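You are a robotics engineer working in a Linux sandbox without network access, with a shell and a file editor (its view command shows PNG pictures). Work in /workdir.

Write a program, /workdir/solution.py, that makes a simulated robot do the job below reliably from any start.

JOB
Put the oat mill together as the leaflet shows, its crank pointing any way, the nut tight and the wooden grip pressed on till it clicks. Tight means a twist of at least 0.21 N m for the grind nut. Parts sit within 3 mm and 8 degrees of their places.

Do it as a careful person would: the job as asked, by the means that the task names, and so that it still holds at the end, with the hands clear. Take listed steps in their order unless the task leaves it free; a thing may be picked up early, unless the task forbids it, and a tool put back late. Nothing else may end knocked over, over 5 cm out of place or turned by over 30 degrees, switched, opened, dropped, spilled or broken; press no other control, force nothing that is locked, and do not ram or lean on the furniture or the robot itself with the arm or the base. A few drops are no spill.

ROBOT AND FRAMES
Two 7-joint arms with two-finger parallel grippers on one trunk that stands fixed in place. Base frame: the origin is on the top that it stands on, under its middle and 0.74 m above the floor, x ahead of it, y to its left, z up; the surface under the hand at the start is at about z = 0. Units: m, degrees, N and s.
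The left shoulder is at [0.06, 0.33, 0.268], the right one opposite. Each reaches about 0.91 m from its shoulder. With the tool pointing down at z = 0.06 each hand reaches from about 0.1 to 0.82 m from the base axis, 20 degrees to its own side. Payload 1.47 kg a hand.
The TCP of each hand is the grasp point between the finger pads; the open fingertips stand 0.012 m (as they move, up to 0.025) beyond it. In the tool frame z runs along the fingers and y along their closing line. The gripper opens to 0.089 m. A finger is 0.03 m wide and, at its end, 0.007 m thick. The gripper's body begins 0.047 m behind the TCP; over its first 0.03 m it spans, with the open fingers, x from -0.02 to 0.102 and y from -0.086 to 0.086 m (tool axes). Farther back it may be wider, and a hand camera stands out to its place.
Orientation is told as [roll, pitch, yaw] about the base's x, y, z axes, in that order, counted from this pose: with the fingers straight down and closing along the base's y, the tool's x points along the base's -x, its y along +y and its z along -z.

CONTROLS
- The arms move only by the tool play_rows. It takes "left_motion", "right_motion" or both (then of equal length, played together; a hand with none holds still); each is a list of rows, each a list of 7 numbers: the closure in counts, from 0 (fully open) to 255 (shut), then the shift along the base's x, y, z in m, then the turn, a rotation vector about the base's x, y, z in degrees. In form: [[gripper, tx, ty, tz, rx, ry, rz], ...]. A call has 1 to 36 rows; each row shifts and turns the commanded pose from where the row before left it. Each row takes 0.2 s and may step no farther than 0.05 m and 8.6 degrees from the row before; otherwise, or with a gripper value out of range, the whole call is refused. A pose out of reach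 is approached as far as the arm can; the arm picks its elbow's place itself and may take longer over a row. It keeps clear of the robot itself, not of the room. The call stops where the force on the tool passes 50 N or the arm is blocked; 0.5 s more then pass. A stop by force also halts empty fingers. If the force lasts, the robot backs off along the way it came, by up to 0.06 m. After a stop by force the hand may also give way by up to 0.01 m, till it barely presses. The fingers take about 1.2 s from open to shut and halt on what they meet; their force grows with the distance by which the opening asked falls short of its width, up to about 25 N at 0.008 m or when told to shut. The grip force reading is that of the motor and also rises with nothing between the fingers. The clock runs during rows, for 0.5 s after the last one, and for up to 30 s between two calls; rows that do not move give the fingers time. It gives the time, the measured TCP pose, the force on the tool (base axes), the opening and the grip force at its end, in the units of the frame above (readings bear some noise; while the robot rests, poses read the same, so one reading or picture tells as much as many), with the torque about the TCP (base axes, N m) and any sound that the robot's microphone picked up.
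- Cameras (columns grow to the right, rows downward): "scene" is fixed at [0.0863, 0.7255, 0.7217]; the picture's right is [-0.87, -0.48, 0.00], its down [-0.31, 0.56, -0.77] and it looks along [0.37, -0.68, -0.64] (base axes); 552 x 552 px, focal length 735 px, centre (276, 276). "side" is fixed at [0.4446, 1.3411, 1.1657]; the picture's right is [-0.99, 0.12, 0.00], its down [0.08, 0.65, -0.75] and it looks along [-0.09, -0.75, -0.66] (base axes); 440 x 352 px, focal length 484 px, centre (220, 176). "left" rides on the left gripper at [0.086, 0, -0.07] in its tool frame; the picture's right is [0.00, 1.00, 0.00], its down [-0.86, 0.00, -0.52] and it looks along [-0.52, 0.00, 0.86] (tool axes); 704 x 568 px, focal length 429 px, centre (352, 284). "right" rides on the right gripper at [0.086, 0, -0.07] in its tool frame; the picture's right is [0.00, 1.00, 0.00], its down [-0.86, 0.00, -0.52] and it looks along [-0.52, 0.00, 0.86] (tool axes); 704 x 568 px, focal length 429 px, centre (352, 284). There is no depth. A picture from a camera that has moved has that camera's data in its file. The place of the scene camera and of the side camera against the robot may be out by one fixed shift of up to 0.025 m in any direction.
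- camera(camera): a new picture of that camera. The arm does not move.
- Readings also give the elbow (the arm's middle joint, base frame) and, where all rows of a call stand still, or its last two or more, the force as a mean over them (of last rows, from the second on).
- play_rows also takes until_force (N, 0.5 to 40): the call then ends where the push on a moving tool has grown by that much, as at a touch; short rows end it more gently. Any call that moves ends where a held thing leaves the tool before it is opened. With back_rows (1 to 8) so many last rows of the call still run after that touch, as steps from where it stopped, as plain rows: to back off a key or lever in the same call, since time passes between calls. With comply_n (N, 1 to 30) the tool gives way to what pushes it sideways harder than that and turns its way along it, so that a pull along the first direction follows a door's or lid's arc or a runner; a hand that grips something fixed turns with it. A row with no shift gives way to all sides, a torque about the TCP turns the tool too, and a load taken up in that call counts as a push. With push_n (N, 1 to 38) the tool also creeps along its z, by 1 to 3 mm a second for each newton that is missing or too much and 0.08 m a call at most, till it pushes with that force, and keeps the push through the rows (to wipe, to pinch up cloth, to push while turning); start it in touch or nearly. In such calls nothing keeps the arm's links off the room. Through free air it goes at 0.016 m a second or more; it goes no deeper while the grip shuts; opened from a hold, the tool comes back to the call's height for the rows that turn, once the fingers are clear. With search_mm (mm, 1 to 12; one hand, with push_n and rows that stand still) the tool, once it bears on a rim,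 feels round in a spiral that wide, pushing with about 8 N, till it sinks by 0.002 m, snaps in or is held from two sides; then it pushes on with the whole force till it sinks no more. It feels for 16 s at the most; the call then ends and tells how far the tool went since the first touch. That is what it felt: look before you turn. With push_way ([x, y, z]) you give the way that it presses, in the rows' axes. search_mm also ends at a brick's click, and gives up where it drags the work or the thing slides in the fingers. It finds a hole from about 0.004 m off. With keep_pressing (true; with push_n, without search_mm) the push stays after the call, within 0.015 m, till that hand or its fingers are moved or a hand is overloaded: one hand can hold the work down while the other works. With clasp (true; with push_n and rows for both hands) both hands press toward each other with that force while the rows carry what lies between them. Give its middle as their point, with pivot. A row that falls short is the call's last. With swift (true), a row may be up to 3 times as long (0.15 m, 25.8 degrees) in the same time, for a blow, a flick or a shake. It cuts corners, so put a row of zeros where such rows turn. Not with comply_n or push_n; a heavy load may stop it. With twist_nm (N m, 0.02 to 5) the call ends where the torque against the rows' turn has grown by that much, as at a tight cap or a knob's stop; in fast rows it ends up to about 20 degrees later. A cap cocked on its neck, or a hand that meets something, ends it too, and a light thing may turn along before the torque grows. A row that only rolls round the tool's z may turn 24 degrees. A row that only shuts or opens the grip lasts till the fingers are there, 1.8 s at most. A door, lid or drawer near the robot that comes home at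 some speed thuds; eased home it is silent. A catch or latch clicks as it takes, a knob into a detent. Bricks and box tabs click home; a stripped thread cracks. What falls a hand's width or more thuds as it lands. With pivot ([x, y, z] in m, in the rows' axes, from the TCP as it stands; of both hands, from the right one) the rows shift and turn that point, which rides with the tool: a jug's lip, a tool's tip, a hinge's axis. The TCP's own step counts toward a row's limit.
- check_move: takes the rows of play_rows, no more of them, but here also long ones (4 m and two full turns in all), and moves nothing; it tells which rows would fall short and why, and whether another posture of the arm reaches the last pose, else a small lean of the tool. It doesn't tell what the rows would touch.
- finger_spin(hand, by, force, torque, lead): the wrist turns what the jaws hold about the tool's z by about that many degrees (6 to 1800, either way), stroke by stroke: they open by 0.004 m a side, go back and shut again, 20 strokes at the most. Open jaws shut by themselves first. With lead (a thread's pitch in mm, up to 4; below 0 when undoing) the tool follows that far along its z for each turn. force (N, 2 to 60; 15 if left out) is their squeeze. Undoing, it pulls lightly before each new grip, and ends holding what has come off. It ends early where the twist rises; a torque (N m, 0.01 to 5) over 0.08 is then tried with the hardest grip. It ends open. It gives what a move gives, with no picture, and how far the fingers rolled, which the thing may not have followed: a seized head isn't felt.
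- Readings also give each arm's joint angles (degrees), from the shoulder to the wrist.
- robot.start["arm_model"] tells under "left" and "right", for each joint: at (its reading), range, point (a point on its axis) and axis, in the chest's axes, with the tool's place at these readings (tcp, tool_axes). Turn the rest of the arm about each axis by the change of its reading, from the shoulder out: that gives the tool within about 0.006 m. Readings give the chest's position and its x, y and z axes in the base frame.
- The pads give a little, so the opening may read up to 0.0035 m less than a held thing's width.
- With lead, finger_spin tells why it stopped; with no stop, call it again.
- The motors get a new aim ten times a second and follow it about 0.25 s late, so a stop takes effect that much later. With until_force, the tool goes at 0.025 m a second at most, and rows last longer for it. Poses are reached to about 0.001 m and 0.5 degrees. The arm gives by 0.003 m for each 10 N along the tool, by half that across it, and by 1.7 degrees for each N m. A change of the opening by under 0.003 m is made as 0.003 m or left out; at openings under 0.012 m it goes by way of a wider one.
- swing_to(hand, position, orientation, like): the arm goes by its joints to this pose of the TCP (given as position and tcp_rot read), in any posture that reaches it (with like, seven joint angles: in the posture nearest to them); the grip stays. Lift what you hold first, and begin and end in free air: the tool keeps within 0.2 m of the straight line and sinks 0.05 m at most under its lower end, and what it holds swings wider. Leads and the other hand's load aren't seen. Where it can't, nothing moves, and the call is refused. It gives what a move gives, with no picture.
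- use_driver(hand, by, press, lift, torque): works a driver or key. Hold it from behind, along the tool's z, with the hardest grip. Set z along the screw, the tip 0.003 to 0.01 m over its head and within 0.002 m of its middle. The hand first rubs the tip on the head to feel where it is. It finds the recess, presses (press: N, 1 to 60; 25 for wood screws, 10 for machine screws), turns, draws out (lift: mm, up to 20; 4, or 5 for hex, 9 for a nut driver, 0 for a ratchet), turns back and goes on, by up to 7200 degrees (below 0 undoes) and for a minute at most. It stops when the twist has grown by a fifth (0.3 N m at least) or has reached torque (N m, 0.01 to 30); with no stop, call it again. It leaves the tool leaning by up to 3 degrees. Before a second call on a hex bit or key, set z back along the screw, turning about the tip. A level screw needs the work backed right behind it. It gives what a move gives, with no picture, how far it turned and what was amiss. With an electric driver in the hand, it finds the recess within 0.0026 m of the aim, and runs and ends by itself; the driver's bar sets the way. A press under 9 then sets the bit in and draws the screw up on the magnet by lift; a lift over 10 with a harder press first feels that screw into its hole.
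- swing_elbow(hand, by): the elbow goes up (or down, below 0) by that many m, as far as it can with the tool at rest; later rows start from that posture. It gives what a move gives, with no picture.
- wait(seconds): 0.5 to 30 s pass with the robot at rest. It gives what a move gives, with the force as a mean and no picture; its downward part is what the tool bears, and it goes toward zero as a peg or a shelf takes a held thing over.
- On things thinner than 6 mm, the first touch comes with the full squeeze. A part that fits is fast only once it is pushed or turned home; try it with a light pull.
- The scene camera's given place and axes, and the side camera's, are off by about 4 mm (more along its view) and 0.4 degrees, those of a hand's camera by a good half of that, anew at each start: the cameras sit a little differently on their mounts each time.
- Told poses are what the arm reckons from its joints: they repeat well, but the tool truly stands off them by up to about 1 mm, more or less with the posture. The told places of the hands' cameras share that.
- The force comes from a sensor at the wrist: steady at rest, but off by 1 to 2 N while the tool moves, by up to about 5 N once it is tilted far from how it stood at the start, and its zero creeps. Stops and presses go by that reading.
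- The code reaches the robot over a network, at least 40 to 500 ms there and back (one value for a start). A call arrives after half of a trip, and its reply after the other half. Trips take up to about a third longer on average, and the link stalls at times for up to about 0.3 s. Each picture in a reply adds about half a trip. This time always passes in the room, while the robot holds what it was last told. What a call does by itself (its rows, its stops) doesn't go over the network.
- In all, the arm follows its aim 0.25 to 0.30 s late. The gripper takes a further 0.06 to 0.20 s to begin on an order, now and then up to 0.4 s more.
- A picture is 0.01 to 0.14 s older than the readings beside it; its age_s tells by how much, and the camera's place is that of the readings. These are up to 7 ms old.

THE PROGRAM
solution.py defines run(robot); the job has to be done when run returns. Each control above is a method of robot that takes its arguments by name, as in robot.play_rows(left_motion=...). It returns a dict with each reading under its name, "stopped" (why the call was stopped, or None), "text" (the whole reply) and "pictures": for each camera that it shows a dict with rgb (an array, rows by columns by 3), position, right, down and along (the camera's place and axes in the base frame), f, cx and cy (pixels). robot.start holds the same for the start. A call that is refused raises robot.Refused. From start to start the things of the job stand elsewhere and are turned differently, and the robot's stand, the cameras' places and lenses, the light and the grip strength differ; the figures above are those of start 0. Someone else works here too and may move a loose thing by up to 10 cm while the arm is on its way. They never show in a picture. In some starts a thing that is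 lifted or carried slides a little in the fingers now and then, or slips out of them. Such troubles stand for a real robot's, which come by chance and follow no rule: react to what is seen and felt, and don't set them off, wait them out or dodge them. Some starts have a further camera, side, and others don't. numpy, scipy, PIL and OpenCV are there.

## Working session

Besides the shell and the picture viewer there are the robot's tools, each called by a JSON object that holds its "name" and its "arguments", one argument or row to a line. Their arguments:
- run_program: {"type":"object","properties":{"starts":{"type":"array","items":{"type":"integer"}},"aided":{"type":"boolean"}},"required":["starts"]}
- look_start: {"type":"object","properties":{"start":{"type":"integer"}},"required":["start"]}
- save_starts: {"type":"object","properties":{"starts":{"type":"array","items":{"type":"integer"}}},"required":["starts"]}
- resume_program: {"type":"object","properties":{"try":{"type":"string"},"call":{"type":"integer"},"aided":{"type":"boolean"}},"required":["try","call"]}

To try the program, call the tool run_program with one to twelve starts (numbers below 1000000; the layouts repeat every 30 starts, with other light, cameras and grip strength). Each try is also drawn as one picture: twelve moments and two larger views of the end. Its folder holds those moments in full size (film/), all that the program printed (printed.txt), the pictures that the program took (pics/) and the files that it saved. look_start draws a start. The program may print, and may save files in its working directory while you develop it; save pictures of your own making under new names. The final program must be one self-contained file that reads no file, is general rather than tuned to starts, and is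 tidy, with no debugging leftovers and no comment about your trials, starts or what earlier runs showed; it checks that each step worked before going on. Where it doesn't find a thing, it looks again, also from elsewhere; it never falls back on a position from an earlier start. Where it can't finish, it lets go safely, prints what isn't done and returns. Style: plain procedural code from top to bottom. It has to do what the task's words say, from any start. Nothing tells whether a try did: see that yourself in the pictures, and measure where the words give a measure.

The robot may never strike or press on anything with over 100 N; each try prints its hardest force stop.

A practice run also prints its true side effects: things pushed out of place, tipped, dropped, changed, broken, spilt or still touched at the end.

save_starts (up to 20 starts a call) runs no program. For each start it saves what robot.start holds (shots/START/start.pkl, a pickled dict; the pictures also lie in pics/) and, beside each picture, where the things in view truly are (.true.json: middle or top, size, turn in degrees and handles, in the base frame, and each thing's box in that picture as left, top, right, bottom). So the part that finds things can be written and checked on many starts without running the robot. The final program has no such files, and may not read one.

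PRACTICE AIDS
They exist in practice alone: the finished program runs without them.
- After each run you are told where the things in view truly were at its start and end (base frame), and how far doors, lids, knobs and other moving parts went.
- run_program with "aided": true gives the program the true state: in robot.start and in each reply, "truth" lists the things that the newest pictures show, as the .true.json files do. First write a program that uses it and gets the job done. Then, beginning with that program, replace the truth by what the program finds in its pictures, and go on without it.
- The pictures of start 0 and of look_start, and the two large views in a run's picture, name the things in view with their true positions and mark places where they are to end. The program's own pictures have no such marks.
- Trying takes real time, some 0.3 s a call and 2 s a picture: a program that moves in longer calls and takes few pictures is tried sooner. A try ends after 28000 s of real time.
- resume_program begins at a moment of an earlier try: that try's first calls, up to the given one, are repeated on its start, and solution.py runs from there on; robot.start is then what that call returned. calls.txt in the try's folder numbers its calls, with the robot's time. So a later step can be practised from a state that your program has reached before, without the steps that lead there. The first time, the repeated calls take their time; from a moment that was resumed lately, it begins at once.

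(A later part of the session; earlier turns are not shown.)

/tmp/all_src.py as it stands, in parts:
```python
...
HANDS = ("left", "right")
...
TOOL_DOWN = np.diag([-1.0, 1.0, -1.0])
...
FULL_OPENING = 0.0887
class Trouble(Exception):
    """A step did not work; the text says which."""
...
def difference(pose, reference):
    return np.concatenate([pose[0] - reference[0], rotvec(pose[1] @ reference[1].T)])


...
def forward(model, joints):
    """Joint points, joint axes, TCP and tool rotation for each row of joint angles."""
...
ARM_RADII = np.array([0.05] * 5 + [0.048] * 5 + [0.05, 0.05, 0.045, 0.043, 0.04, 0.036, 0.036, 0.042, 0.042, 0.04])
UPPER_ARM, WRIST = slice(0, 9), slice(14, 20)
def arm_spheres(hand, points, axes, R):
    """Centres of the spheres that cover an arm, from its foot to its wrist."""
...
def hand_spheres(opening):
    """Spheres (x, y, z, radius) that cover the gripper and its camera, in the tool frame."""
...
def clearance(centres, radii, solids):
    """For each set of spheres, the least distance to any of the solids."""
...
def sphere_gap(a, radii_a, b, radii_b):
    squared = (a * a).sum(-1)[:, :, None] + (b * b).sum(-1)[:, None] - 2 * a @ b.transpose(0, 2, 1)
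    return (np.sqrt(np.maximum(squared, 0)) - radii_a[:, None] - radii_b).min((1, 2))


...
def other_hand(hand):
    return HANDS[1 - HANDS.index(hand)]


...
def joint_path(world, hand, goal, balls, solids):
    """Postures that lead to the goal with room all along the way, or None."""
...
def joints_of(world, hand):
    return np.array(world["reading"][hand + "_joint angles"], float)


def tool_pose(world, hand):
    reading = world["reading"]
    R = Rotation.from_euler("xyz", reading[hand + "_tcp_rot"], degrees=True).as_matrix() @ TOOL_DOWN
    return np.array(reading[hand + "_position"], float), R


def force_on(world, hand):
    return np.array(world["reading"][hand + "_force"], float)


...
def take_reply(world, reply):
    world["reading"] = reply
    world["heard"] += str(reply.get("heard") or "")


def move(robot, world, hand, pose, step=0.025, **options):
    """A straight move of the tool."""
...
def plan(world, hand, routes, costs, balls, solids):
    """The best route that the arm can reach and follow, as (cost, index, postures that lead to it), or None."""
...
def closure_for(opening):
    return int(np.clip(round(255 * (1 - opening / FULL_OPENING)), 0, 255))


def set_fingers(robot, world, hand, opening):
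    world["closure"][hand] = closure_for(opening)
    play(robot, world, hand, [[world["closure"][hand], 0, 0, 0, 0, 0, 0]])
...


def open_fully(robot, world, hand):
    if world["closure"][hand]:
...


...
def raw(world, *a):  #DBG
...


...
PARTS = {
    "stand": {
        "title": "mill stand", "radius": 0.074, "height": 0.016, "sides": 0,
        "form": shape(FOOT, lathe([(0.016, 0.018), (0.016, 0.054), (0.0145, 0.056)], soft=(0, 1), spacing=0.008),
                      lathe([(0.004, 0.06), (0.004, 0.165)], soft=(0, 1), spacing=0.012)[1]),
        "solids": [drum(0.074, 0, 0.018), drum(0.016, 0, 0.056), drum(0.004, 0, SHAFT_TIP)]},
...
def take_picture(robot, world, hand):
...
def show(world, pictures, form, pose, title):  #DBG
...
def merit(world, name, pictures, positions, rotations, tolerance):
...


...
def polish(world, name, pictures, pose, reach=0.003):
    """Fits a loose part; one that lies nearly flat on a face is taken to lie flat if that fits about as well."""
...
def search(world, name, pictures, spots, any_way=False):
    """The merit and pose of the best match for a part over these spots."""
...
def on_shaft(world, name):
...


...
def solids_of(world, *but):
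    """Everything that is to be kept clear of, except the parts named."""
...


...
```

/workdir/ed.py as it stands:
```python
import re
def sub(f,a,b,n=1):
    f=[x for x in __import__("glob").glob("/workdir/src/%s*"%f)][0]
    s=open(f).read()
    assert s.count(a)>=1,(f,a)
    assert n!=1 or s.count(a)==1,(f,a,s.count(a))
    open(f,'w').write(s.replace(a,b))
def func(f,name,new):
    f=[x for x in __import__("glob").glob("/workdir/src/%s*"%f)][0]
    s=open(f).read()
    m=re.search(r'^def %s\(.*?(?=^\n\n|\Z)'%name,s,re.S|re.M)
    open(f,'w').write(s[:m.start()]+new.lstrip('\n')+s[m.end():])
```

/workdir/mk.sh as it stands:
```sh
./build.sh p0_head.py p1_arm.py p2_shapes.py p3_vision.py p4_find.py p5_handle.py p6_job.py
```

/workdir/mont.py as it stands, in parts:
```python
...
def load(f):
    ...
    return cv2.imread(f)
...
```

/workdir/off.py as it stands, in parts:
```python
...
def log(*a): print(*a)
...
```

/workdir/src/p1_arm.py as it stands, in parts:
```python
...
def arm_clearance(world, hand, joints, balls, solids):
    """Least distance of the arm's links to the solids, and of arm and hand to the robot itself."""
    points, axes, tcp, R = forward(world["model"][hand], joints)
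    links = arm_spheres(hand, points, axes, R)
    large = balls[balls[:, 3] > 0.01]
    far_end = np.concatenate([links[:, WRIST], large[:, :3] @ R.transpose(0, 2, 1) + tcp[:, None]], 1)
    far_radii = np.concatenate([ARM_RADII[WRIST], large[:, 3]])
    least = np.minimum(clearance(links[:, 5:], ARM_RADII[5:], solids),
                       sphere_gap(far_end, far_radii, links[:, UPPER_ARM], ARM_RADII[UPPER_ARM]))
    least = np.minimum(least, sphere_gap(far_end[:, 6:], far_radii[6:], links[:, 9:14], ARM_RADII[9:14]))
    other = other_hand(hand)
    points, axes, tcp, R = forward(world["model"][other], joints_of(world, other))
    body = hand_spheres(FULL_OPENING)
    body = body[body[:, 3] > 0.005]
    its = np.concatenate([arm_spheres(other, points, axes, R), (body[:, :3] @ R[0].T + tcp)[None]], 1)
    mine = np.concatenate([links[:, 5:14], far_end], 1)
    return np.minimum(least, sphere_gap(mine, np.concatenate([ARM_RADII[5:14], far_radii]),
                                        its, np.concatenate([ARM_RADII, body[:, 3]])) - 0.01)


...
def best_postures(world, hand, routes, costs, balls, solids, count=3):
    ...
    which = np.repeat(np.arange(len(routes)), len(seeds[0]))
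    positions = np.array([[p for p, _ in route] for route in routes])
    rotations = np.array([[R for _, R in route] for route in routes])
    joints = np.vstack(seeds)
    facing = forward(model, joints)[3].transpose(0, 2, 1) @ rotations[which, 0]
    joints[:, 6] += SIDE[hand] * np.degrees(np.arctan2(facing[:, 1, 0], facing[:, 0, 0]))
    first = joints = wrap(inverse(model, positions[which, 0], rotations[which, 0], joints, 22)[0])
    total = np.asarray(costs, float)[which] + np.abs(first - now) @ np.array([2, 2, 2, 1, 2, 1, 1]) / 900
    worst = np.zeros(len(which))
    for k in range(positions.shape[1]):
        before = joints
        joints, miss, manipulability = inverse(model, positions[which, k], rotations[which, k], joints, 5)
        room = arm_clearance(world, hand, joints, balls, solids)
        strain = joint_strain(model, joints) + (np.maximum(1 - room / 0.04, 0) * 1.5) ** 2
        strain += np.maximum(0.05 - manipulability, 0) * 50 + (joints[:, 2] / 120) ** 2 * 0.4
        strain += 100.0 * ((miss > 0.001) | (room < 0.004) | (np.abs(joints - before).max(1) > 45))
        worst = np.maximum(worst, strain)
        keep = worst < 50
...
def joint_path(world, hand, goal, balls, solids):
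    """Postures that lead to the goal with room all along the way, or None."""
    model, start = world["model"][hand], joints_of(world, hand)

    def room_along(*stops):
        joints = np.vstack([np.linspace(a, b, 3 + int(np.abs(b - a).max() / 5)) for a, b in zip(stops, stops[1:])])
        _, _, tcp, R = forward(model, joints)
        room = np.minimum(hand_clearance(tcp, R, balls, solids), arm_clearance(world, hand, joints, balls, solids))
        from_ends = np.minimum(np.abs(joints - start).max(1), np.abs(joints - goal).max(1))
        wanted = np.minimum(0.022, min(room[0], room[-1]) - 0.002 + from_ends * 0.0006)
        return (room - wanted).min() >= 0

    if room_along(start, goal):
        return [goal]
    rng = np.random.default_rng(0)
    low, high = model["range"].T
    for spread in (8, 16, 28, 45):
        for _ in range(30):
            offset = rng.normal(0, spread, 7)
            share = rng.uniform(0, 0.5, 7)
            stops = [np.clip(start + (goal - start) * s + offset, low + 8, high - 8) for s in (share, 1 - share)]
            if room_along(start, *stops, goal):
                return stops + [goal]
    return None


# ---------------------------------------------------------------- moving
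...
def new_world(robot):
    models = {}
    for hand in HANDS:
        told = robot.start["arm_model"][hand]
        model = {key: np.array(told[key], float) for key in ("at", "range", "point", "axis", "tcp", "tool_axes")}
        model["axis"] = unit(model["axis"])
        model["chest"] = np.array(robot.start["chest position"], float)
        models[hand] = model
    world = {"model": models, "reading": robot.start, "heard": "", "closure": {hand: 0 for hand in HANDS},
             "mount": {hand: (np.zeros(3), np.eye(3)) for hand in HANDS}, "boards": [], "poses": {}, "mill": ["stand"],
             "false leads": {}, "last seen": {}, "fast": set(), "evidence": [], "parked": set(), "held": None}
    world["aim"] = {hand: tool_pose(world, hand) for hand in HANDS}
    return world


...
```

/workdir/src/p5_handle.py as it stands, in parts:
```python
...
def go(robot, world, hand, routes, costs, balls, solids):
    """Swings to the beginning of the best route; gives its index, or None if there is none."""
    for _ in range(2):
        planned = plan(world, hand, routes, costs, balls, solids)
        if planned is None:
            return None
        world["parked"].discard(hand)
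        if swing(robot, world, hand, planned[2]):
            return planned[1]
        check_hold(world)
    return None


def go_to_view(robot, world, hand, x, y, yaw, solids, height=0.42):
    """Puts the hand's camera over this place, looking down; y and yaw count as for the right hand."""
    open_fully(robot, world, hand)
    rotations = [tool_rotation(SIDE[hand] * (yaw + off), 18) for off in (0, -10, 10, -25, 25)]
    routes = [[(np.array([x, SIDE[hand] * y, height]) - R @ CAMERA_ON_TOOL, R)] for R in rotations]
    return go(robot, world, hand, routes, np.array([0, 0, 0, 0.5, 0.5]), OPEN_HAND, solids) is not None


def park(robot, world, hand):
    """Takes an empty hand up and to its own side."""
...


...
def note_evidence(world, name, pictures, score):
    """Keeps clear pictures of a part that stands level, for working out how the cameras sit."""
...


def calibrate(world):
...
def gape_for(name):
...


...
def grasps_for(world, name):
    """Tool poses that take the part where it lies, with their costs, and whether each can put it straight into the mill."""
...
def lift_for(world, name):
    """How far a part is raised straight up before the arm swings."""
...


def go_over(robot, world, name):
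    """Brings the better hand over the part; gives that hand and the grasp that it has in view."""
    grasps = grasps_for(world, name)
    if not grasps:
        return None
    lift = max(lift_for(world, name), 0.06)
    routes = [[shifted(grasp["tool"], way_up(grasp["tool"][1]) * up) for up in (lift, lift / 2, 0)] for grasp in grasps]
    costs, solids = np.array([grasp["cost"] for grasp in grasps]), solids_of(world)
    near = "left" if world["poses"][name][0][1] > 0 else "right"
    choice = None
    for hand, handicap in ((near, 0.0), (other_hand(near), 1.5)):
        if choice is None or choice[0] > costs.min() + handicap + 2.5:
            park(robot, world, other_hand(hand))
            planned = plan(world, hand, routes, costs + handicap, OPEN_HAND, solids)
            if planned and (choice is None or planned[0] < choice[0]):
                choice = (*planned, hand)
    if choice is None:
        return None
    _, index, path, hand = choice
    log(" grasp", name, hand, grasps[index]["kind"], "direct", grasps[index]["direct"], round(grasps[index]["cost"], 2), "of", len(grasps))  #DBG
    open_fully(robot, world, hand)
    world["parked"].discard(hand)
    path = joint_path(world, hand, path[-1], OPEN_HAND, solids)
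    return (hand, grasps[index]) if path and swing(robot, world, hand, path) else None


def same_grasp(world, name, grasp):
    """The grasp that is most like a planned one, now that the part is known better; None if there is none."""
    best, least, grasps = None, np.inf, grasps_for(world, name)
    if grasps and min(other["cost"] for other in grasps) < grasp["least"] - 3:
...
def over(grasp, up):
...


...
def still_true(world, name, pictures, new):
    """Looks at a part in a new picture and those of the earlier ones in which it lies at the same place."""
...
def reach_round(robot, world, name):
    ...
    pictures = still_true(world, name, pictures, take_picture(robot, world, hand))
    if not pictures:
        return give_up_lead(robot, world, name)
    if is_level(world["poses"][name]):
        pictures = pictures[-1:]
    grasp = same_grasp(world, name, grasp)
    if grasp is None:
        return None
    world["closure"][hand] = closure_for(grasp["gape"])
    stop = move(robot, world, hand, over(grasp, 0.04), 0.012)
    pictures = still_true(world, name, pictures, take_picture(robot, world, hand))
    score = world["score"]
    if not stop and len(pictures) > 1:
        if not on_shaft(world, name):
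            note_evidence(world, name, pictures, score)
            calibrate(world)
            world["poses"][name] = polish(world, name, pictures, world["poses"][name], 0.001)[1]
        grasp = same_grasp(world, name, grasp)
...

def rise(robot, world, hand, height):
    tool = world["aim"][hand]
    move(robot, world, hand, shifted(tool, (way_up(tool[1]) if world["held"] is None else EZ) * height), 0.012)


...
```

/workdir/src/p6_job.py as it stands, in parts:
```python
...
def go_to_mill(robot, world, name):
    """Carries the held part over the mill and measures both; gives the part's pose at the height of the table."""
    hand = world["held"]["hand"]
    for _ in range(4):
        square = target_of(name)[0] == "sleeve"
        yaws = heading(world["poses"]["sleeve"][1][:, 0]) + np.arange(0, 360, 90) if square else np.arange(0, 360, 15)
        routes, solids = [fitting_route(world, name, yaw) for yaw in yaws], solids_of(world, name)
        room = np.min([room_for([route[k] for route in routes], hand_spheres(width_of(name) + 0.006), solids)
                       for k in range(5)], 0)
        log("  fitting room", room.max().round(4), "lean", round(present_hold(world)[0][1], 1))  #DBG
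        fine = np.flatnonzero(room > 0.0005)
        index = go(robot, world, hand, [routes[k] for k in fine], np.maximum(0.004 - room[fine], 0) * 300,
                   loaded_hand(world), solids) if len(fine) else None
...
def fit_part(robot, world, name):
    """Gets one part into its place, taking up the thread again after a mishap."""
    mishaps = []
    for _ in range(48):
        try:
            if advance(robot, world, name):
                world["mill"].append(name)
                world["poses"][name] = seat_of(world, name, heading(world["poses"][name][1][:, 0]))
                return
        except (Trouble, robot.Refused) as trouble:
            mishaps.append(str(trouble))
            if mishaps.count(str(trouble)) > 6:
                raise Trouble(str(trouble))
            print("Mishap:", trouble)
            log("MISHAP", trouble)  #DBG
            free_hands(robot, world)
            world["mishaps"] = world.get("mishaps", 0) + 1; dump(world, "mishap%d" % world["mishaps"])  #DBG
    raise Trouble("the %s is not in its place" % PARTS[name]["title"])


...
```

```bash
cd /workdir && sed -n '/picture 50 /,/picture 52 /p' runs/024_start3/log.txt | cut -c1-200; python3 - <<'E'
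import re
R=open('/workdir/runs/024_start3/raw.txt').read().split('----- ')
for r in R[1:]:
    t=float(re.search(r't: ([\d.]+)',r)[1])
    if 455<t<465: print('\n'.join(l[:260] for l in r.split('\n') if not l.startswith(('left','chest','right_torque','right_grip','right_force'))))
E
cat > t_a.py <<'E'
exec(open('off.py').read())
import re
def gaps(w,hand,q,op):
    m=w['model'][hand]; points,axes,tcp,R=forward(m,q); links=arm_spheres(hand,points,axes,R)
    b=hand_spheres(op); H=b[:,:3]@R.transpose(0,2,1)+tcp[:,None]; cam=b[:,0]>0.045
    return np.array([sphere_gap(H[:,cam],b[cam,3],links[:,:9],ARM_RADII[:9])[0],sphere_gap(H[:,~cam],b[~cam,3],links[:,:9],ARM_RADII[:9])[0],sphere_gap(links[:,14:],ARM_RADII[14:],links[:,:9],ARM_RADII[:9])[0],sphere_gap(H,b[:,3],links[:,9:14],ARM_RADII[9:14])[0]])*1000
w=pickle.load(open('runs/024_start3/world_mishap1.pkl','rb'))
for d in sorted(glob.glob('runs/024*')):
    prev=None
    for r in open(d+'/raw.txt').read().split('----- ')[1:]:
        for h in HANDS:
            q=np.array(re.search(h+r'_joint angles: \[(.*?)\]',r)[1].split(','),float); op=float(re.search(h+r'_grip_width: ([-\d.]+)',r)[1])
            g=gaps(w,h,q,op)
            if g.min()<42 and (prev is None or np.abs(q-prev).max()>2): print(d[-6:],re.search(r't: ([\d.]+)',r)[1],r[:5],h,q.round(),op,g.round()); prev=q
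for l in open('runs/024_start3/log.txt'):
    if l.startswith('swing refused'):
        q=np.array(re.search(r'\[(.*)\]',l)[1].split(),float); print('REF',q.round(),gaps(w,'right',q,0.0887).round())
E
python3 t_a.py
```

```text
  picture 50 right t 455.3 cpu 95 06:10:51
  look at collar 0.92 [ 184.1 -326.3    0. ] [ 0. -0.  1.] -0.4 moved 0.5 ERR [ 1.1  0.7 -0.5] tilt 0/0
  mounts [(array([-1.3811, -2.1257,  1.9094]), array([ 0.0499,  0.0349, -0.3133])), (array([1.5244, 0.185 , 0.4813]), array([-0.0603, -0.0131, -0.0696]))]
    move miss [ 0.1  0.3 -0.  -0.  -0.   0.2] None
    move miss [-0.1  0.3 11.5  0.1  0.1  0.2] None
    move miss [-0.   0.4 14.6  0.1  0.1  0.2] None
  picture 51 right t 461.6 cpu 96 06:10:58
  at grasp None 0.89 [-0.2  0.3  0. ]
    fingers 0 255 0.0
  closed 0.0 [-0.3  0.3 -0.1] hold [ 0.2904  0.     42.9912] was y 0.18934174745072196
MISHAP the white collar is not in the fingers
    fingers 0.041999999999999996 134 0.0419
    move miss [-0.1 -0.4 -0.1  0.1 -0.1  0.1] None
DUMP mishap1 t 469.4
    fingers 0.0887 0 0.089
  posture right 0.63 0.0 [ 52. -48. -27. 139.  -5.  76. -58.] path 1
  picture 52 right t 477.7 cpu 96 06:11:17
[134, 0.00044886827842100657, -0.00048231618676981836, -0.011659498831076146, -2.6690545854160503, -2.634015980316157, -0.0001914916238664298] 4 {} 
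t: 455.3
right_position: [0.182, -0.3251, 0.1029]
right_tcp_rot: [-0.1, -11.5, 134.8]
right_joint angles: [67.3, -42.3, -56.5, 162.9, 149.9, -53.1, -94.0]
right_elbow: [0.033, -0.509, 0.5041]
right hand out of reach, approached as far as the arm can: row 2 (row 2: the arm would meet the robot's body; short by 0.012 m and 4.0 degrees)
right joints allow a turn about the tool's z of: [10.0, -100.0]

[134, 0.000504441700366752, -0.0002966596347883377, -0.011118372663474277, -2.060692691508355, -2.004581733086193, -0.044491234609568726] 4 {} 
t: 458.6
right_position: [0.1841, -0.326, 0.0584]
right_tcp_rot: [0.0, 0.0, 134.8]
right_joint angles: [65.7, -30.5, -43.6, 171.4, 144.6, -37.2, -79.0]
right_elbow: [0.0448, -0.4511, 0.5401]
right joints allow a turn about the tool's z of: [0.0, -10.0]

[134, 1.1811290239511457e-09, 1.1652137270929635e-09, -0.0038571428571425, -8.881337962474188e-17, 3.993105570725409e-17, -7.12913596785204e-16] 7 {'until_force': 6} 
t: 460.5
right_position: [0.1839, -0.326, 0.0429]
right_tcp_rot: [0.0, -0.1, 134.8]
right_joint angles: [67.5, -25.8, -46.2, 171.9, 143.6, -31.9, -78.5]
right_elbow: [0.0589, -0.4318, 0.5478]
right hand out of reach, approached as far as the arm can: row 5 (row 5: the arm would meet the robot's body; short by 0.004 m and 0.0 degrees)
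right joints allow a turn about the tool's z of: [0.0, -10.0]

[134, 0.00011777598802609202, -0.0002866294763798627, -0.014473490653894323, -0.07034086926607389, -0.0696565805703048, -0.18863258243458003] 1 {} 
t: 461.6
right_position: [0.184, -0.3259, 0.043]
right_tcp_rot: [0.0, -0.1, 134.8]
right_joint angles: [67.5, -25.8, -46.2, 171.9, 143.6, -31.9, -78.4]
right_elbow: [0.0589, -0.4318, 0.5478]
right hand out of reach, approached as far as the arm can: row 1 (row 1: the arm would meet the robot's body; short by 0.015 m and 0.0 degrees)
right joints allow a turn about the tool's z of: [0.0, -10.0]

[255, 0, 0, 0, 0, 0, 0] 1 {} 
t: 463.8
right_position: [0.184, -0.326, 0.043]
right_tcp_rot: [0.0, -0.1, 134.8]
right_mean force: [-0.28, 0.35, -0.07]
right_joint angles: [67.5, -25.8, -46.2, 171.9, 143.6, -31.9, -78.4]
right_elbow: [0.0589, -0.4318, 0.5478]
right joints allow a turn about the tool's z of: [0.0, -10.0]

start0 249.3 swing left [ 93. -25. -56. 154. 150. -45.  51.] 0.0887 [ 38. 106. 111. 133.]
start1 120.8 [42,  left [ -7. -36.  80. 164.  26.  57. 132.] 0.0745 [ 84.  89.  42. 192.]
start1 327.1 [37,  right [-10. -25.  46. 170.  34.  33.  79.] 0.0764 [182. 127.  41. 196.]
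start1 415.3 [134, right [ 38. -36.  30. 174.  18.  71. -12.] 0.0417 [144.  32.  49. 188.]
start1 417.9 [134, right [ 38. -33.  31. 174.  18.  67. -12.] 0.0417 [144.  30.  47. 190.]
start1 420.1 [134, right [ 36. -24.  33. 176.  18.  58. -10.] 0.0417 [144.  27.  40. 196.]
start1 424.8 [255, right [ 37. -29.  32. 175.  18.  63. -11.] 0.0241 [146.  27.  43. 193.]
start1 455.2 swing right [ 77. -32. -36. 164. 154. -46.  96.] 0.0375 [ 47.  39.  54. 130.]
start1 466.6 swing right [  80.  -34.  -38.  165.  152.  -47. -102.] 0.0885 [126.  36.  54. 129.]
start1 473.4 swing right [ 79. -38. -36. 163. 152. -52. -98.] 0.0885 [127.  38.  60. 119.]
start1 480.2 [117, right [ 82. -29. -42. 166. 150. -40. -98.] 0.0484 [127.  41.  52. 140.]
start1 487.4 [117, right [ 83. -26. -44. 167. 150. -37. -98.] 0.0484 [128.  40.  52. 145.]
start1 489.6 [117, right [ 87. -18. -49. 167. 150. -28. -99.] 0.0484 [126.  40.  54. 158.]
start1 494.5 [255, right [ 84. -24. -45. 167. 149. -34. -98.] 0.0277 [127.  39.  52. 150.]
start1 496.4 [255, right [ 80. -38. -37. 163. 152. -52. -98.] 0.0277 [127.  39.  61. 119.]
start3 448.0 swing right [  56.  -36.  -35.  169.  152.  -46. -127.] 0.089 [115.  12.  35. 131.]
start3 452.2 swing right [ 69. -44. -60. 160. 152. -57. -97.] 0.089 [126.  29.  76. 111.]
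start3 455.3 [134, right [ 67. -42. -56. 163. 150. -53. -94.] 0.0419 [121.  34.  65. 117.]
start3 458.6 [134, right [ 66. -30. -44. 171. 145. -37. -79.] 0.0419 [107.  25.  35. 145.]
start3 460.5 [134, right [ 68. -26. -46. 172. 144. -32. -78.] 0.0419 [105.  26.  37. 153.]
start3 469.4 [134, right [ 62. -52. -27. 154. 158. -75. -84.] 0.0419 [118.  25. 106.  74.]
start3 506.5 [255, right [ 81. -38. -92. 160. 142. -39.  86.] 0.0 [ 39.  43.  87. 141.]
start3 508.9 [255, right [ 62. -43. -68. 157. 154. -55.  82.] 0.0 [ 39.  45.  90. 114.]
start3 514.0 [0, 0 right [ 55. -49. -48. 148. 165. -74.  85.] 0.089 [ 56.  31. 135.  75.]
start3 550.9 [255, right [ 81. -37. -91. 161. 144. -38.  86.] 0.0 [ 38.  35.  79. 144.]
start3 553.2 [255, right [ 62. -42. -66. 158. 155. -54.  83.] 0.0 [ 38.  37.  82. 116.]
start3 556.1 [255, right [ 55. -50. -46. 149. 166. -74.  86.] 0.0 [ 54.  35. 130.  76.]
start3 590.2 swing right [ 11.  31.  63. 148. 143. -67.  20.] 0.089 [55. 33. 94. 92.]
start3 598.4 [255, right [ 18.  39.  51. 153. 132. -59.  30.] 0.0 [ 45.  39.  76. 108.]
start3 600.7 [255, right [  1.  22.  69. 153. 147. -66.  12.] 0.0 [48. 40. 64. 97.]
start3 604.3 [255, right [ 24. -12.  34. 147. 165. -77. -26.] 0.0 [ 68.  38. 109.  72.]
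start3 637.0 swing right [ 10.  31.  64. 149. 143. -67.  20.] 0.089 [54. 32. 92. 93.]
start3 645.3 [255, right [ 17.  39.  52. 154. 132. -58.  30.] 0.0 [ 45.  37.  72. 109.]
start3 647.6 [255, right [ -1.  22.  70. 154. 147. -65.  12.] 0.0 [48. 39. 61. 97.]
start3 651.1 [255, right [ 24. -12.  34. 147. 165. -77. -27.] 0.0 [ 68.  37. 108.  72.]
start3 748.9 swing right [ 109.  -41. -111.  142.  154.  -67.   42.] 0.089 [ 34.  62. 161.  92.]
start3 754.7 [255, right [ 117.  -49. -122.  141.  144.  -61.   47.] 0.0 [ 34.  45. 161. 103.]
start3 757.2 [255, right [ 122.  -50. -121.  140.  147.  -59.   50.] 0.0 [ 40.  51. 164. 106.]
start3 795.9 swing right [ 124.  -37. -116.  142.  155.  -66.   35.] 0.089 [ 36.  63. 164.  94.]
start3 801.7 [255, right [ 132.  -47. -125.  141.  146.  -60.   42.] 0.0 [ 36.  47. 163. 105.]
start3 804.2 [255, right [ 137.  -48. -124.  140.  148.  -59.   45.] 0.0 [ 38.  49. 164. 108.]
start3 806.5 [255, right [ 125.  -36. -110.  142.  160.  -67.   38.] 0.0 [ 40.  50. 162.  91.]
REF [ 64. -48. -57. 162. 150. -56.  98.] [ 40.  20.  68. 111.]
REF [ 70. -45. -58. 161. 152. -57.  86.] [ 22.  23.  70. 111.]
REF [ 73. -47. -56. 163. 152. -57.  91.] [ 25.  18.  64. 111.]
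REF [ 72. -47. -57. 163. 152. -57.  90.] [ 24.  18.  65. 111.]
REF [ 70. -46. -57. 162. 152. -57.  88.] [ 21.  18.  65. 111.]
REF [ 18.  25.  54. 149. 148. -63.  13.] [ 53.  30.  99. 101.]
REF [ 18.  25.  54. 149. 148. -63.  13.] [ 53.  30.  99. 101.]
REF [ 64. -44. -56. 162. 153. -57. -99.] [114.  18.  65. 111.]
REF [ 70. -48. -55. 164. 152. -57.  90.] [ 19.  13.  59. 110.]
```

```bash
cd /workdir && cat > e6.py <<'E'
from ed import *
sub('p1','''    least = np.minimum(clearance(links[:, 5:], ARM_RADII[5:], solids),
                       sphere_gap(far_end, far_radii, links[:, UPPER_ARM], ARM_RADII[UPPER_ARM]))
''','''    shy = np.where(np.arange(len(far_radii)) < 6, 0.033, 0.021)
    least = np.minimum(clearance(links[:, 5:], ARM_RADII[5:], solids),
                       sphere_gap(far_end, far_radii + shy, links[:, UPPER_ARM], ARM_RADII[UPPER_ARM]))
''')
sub('p1','''    worst = np.zeros(len(which))
''','''    total += 1.0 * (first[:, 5] < 0)
    for barred in world["barred"][hand]:
        total += 6.0 * (np.abs(first - barred).max(1) < 25)
    worst = np.zeros(len(which))
''')
sub('p1','"parked": set(), "held": None}','"parked": set(), "held": None,\n             "barred": {hand: [] for hand in HANDS}}')
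sub('p1','''    return stop


def swing''','''    short = difference(tool_pose(world, hand), pose)
    return stop or ("fell short" if np.linalg.norm(short[:3]) > 0.003 or np.linalg.norm(short[3:]) > 0.035 else None)


def swing''')
func('p1','swing','''
def swing_step(robot, world, hand, joints):
    """One swing to a posture, in halves if it is refused as a whole; tells whether it arrived."""
    _, _, tcp, R = forward(world["model"][hand], joints)
    angles = Rotation.from_matrix(R[0] @ TOOL_DOWN).as_euler("xyz", degrees=True)
    try:
        take_reply(world, robot.swing_to(hand=hand, position=tcp[0].tolist(), orientation=angles.tolist(),
                                         like=joints.tolist()))
    except robot.Refused:
        now = joints_of(world, hand)
        log("swing refused", now.round(), joints.round())  #DBG
        return np.abs(joints - now).max() > 12 and swing_step(robot, world, hand, (now + joints) / 2) and \\
            np.abs(joints - joints_of(world, hand)).max() < 0.8 * np.abs(joints - now).max() and \\
            swing_step(robot, world, hand, joints)
    arrived = np.linalg.norm(tool_pose(world, hand)[0] - tcp[0]) < 0.002
    world["aim"][hand] = (tcp[0], R[0]) if arrived else tool_pose(world, hand)
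    raw(world, "swing", (difference(tool_pose(world, hand), (tcp[0], R[0])) * 1000).round(1))  #DBG
    if world["reading"]["stopped"] or np.abs(joints_of(world, hand) - joints).max() > 20: log("swing off", world["reading"]["stopped"], joints, joints_of(world, hand))  #DBG
    return not world["reading"]["stopped"] and np.abs(joints_of(world, hand) - joints).max() < 20


def swing(robot, world, hand, path):
    """Follows a list of postures in short swings; tells whether it arrived. A goal that the arm shuns is noted."""
    world["parked"].discard(hand)
    for goal in path:
        start = joints_of(world, hand)
        count = math.ceil(np.max(np.abs(goal - start) / (40, 40, 40, 40, 55, 55, 100)))
        for joints in np.linspace(start, goal, count + 1)[1:]:
            if not swing_step(robot, world, hand, joints):
                world["barred"][hand] += [path[-1]] * (not world["reading"]["stopped"])
                return False
    return True
''')
sub('p5','''        world["parked"].discard(hand)
        if swing(''','''        if swing(''')
sub('p5','''    for _ in range(2):
        planned = plan(world, hand, routes''','''    for _ in range(4):
        planned = plan(world, hand, routes''')
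func('p5','go_over','''
def go_over(robot, world, name):
    """Brings the better hand over the part; gives that hand and the grasp that it has in view, or None."""
    grasps = grasps_for(world, name)
    if not grasps:
        return None
    lift = max(lift_for(world, name), 0.06)
    routes = [[over(grasp, up) for up in (lift, lift / 2, 0)] for grasp in grasps]
    costs, solids = np.array([grasp["cost"] for grasp in grasps]), solids_of(world)
    near = "left" if world["poses"][name][0][1] > 0 else "right"
    choice = None
    for hand, opening, handicap in ((near, FULL_OPENING, 0.0), (near, gape_for(name), 0.5),
                                    (other_hand(near), FULL_OPENING, 1.5)):
        if choice is None or choice[0] > costs.min() + handicap + 2.5:
            park(robot, world, other_hand(hand))
            planned = plan(world, hand, routes, costs + handicap, hand_spheres(opening), solids)
            if planned and (choice is None or planned[0] < choice[0]):
                choice = (*planned, hand, opening)
    if choice is None:
        return None
    _, index, path, hand, opening = choice
    log(" grasp", name, hand, grasps[index]["kind"], "direct", grasps[index]["direct"], round(grasps[index]["cost"], 2), "of", len(grasps), "total", round(choice[0], 2), path[-1].round(), opening)  #DBG
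    park(robot, world, other_hand(hand))
    set_opening(robot, world, hand, opening)
    path = joint_path(world, hand, path[-1], hand_spheres(opening), solids)
    if not path or not swing(robot, world, hand, path):
        raise Trouble("the arm does not get over the %s" % PARTS[name]["title"])
    return hand, grasps[index]
''')
func('p1','open_fully','''
def set_opening(robot, world, hand, opening):
    if world["closure"][hand] != closure_for(opening):
        set_fingers(robot, world, hand, opening)
''')
sub('p5','open_fully(robot, world, hand)','set_opening(robot, world, hand, FULL_OPENING)',0)
s=open('src/p5_handle.py').read()
a=s.index('    world["closure"][hand] = closure_for(grasp["gape"])\n    stop = move'); b=s.index('def rise(')
s=s[:a]+'''    posture = joints_of(world, hand)
    world["closure"][hand] = closure_for(grasp["gape"])
    stop = move(robot, world, hand, over(grasp, 0.04), 0.012)
    pictures = still_true(world, name, pictures, take_picture(robot, world, hand))
    score = world["score"]
    if not stop and len(pictures) > 1:
        if not on_shaft(world, name):
            note_evidence(world, name, pictures, score)
            calibrate(world)
            world["poses"][name] = polish(world, name, pictures, world["poses"][name], 0.001)[1]
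        grasp = same_grasp(world, name, grasp)
        if grasp:
            world["closure"][hand], world["poses"][name] = closure_for(grasp["gape"]), grasp["pose"]
            stop = move(robot, world, hand, over(grasp, 0.03), 0.012) or \\
                move(robot, world, hand, over(grasp, 0.003), 0.004, until_force=6) or \\
                move(robot, world, hand, grasp["tool"])
            last = take_picture(robot, world, hand)
            shown = merit(world, name, [last], *(a[None] for a in world["poses"][name]), 0.0015)[0]
            log("  at grasp", stop, round(shown, 2), force_on(world, hand))  #DBG
            show(world, [last], PARTS[name]["form"], world["poses"][name], name + "_at")  #DBG
            if not stop and shown > 0.5 * score:
                return hand, grasp
    world["barred"][hand] += [posture] * bool(stop)
    rise(robot, world, hand, 0.06)
    return None


'''+s[b:]
open('src/p5_handle.py','w').write(s)
sub('p6','''                world["mill"].append(name)
''','''                world["mill"].append(name)
                world["barred"] = {hand: [] for hand in HANDS}
''')
E
python3 e6.py; cat > t_a.py <<'E'
exec(open('off.py').read())
import time
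def go_to_view(*a,**k): return True
def swing(*a): return True
def set_opening(*a): pass
for s,name in ((0,'runner'),(1,'collar'),(1,'nut'),(2,'nut'),(2,'bed'),(3,'collar')):
    w=pickle.load(open('runs/024_start%d/world_%s.pkl'%(s,name),'rb')); w['barred']={h:[] for h in HANDS}
    print('==',s,name,w['poses'][name][0].round(3), w['parked']); t=time.time()
    try: go_over(None,w,name)
    except Trouble as e: print(e)
    print(round(time.time()-t,1))
E
python3 t_a.py
```

```text
== 0 runner [0.246 0.258 0.007] {'left'}
  posture left 2.56 1.65 [  65.  -52.  -57.  161.  -29.   74. -133.] path 1
 grasp runner left (210, 30, True) direct True 1.65 of 436 total 2.56 [  65.  -52.  -57.  161.  -29.   74. -133.] 0.0887
2.7
== 1 collar [ 0.102 -0.242  0.   ] {'left'}
  posture right 7.5 4.63 [ 49. -43.  15. 171.   9.  82.  -6.] path 3
  posture right 8.0 5.13 [ 49. -43.  15. 171.   9.  82.  -6.] path 3
  posture left 9.79 6.86 [127.  22. -40. 124.  46.  19. 141.] path None
  posture left 9.99 6.69 [119.  19. -30. 127.  53.  10. 133.] path None
 grasp collar right (150, -30, True) direct True 4.63 of 242 total 7.5 [ 49. -43.  15. 171.   9.  82.  -6.] 0.0887
5.9
== 1 nut [ 0.187 -0.274  0.01 ] {'left'}
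  posture right 7.49 7.22 [  3. -23.   1. 159.  12.  81.  14.] path 3
 grasp nut right (165, -20, True) direct False 7.22 of 361 total 7.49 [  3. -23.   1. 159.  12.  81.  14.] 0.0887
2.9
== 2 nut [ 0.27 -0.34  0.01] {'left'}
  posture right 3.99 0.84 [ 39. -67. -46. 171. -44.  73. 138.] path 1
  posture right 4.49 1.34 [ 39. -67. -46. 171. -44.  73. 138.] path 1
 grasp nut right (75, 0, True) direct True 0.84 of 445 total 3.99 [ 39. -67. -46. 171. -44.  73. 138.] 0.0887
3.7
== 2 bed [ 0.233  0.123 -0.   ] {'right'}
  posture left 2.75 2.14 [ 55. -26.  19. 164. -28.  51. 121.] path 1
 grasp bed left (210, 30, True) direct True 2.14 of 425 total 2.75 [ 55. -26.  19. 164. -28.  51. 121.] 0.0887
2.4
== 3 collar [ 0.182 -0.326  0.004] {'left'}
  posture right 3.91 3.11 [ -4. -30.   2. 164.   2.  79.  -3.] path 1
 grasp collar right (180, -10, True) direct True 3.11 of 132 total 3.91 [ -4. -30.   2. 164.   2.  79.  -3.] 0.0887
1.2
```

```bash
cd /workdir && ./mk.sh
```

```text
(no output)
```

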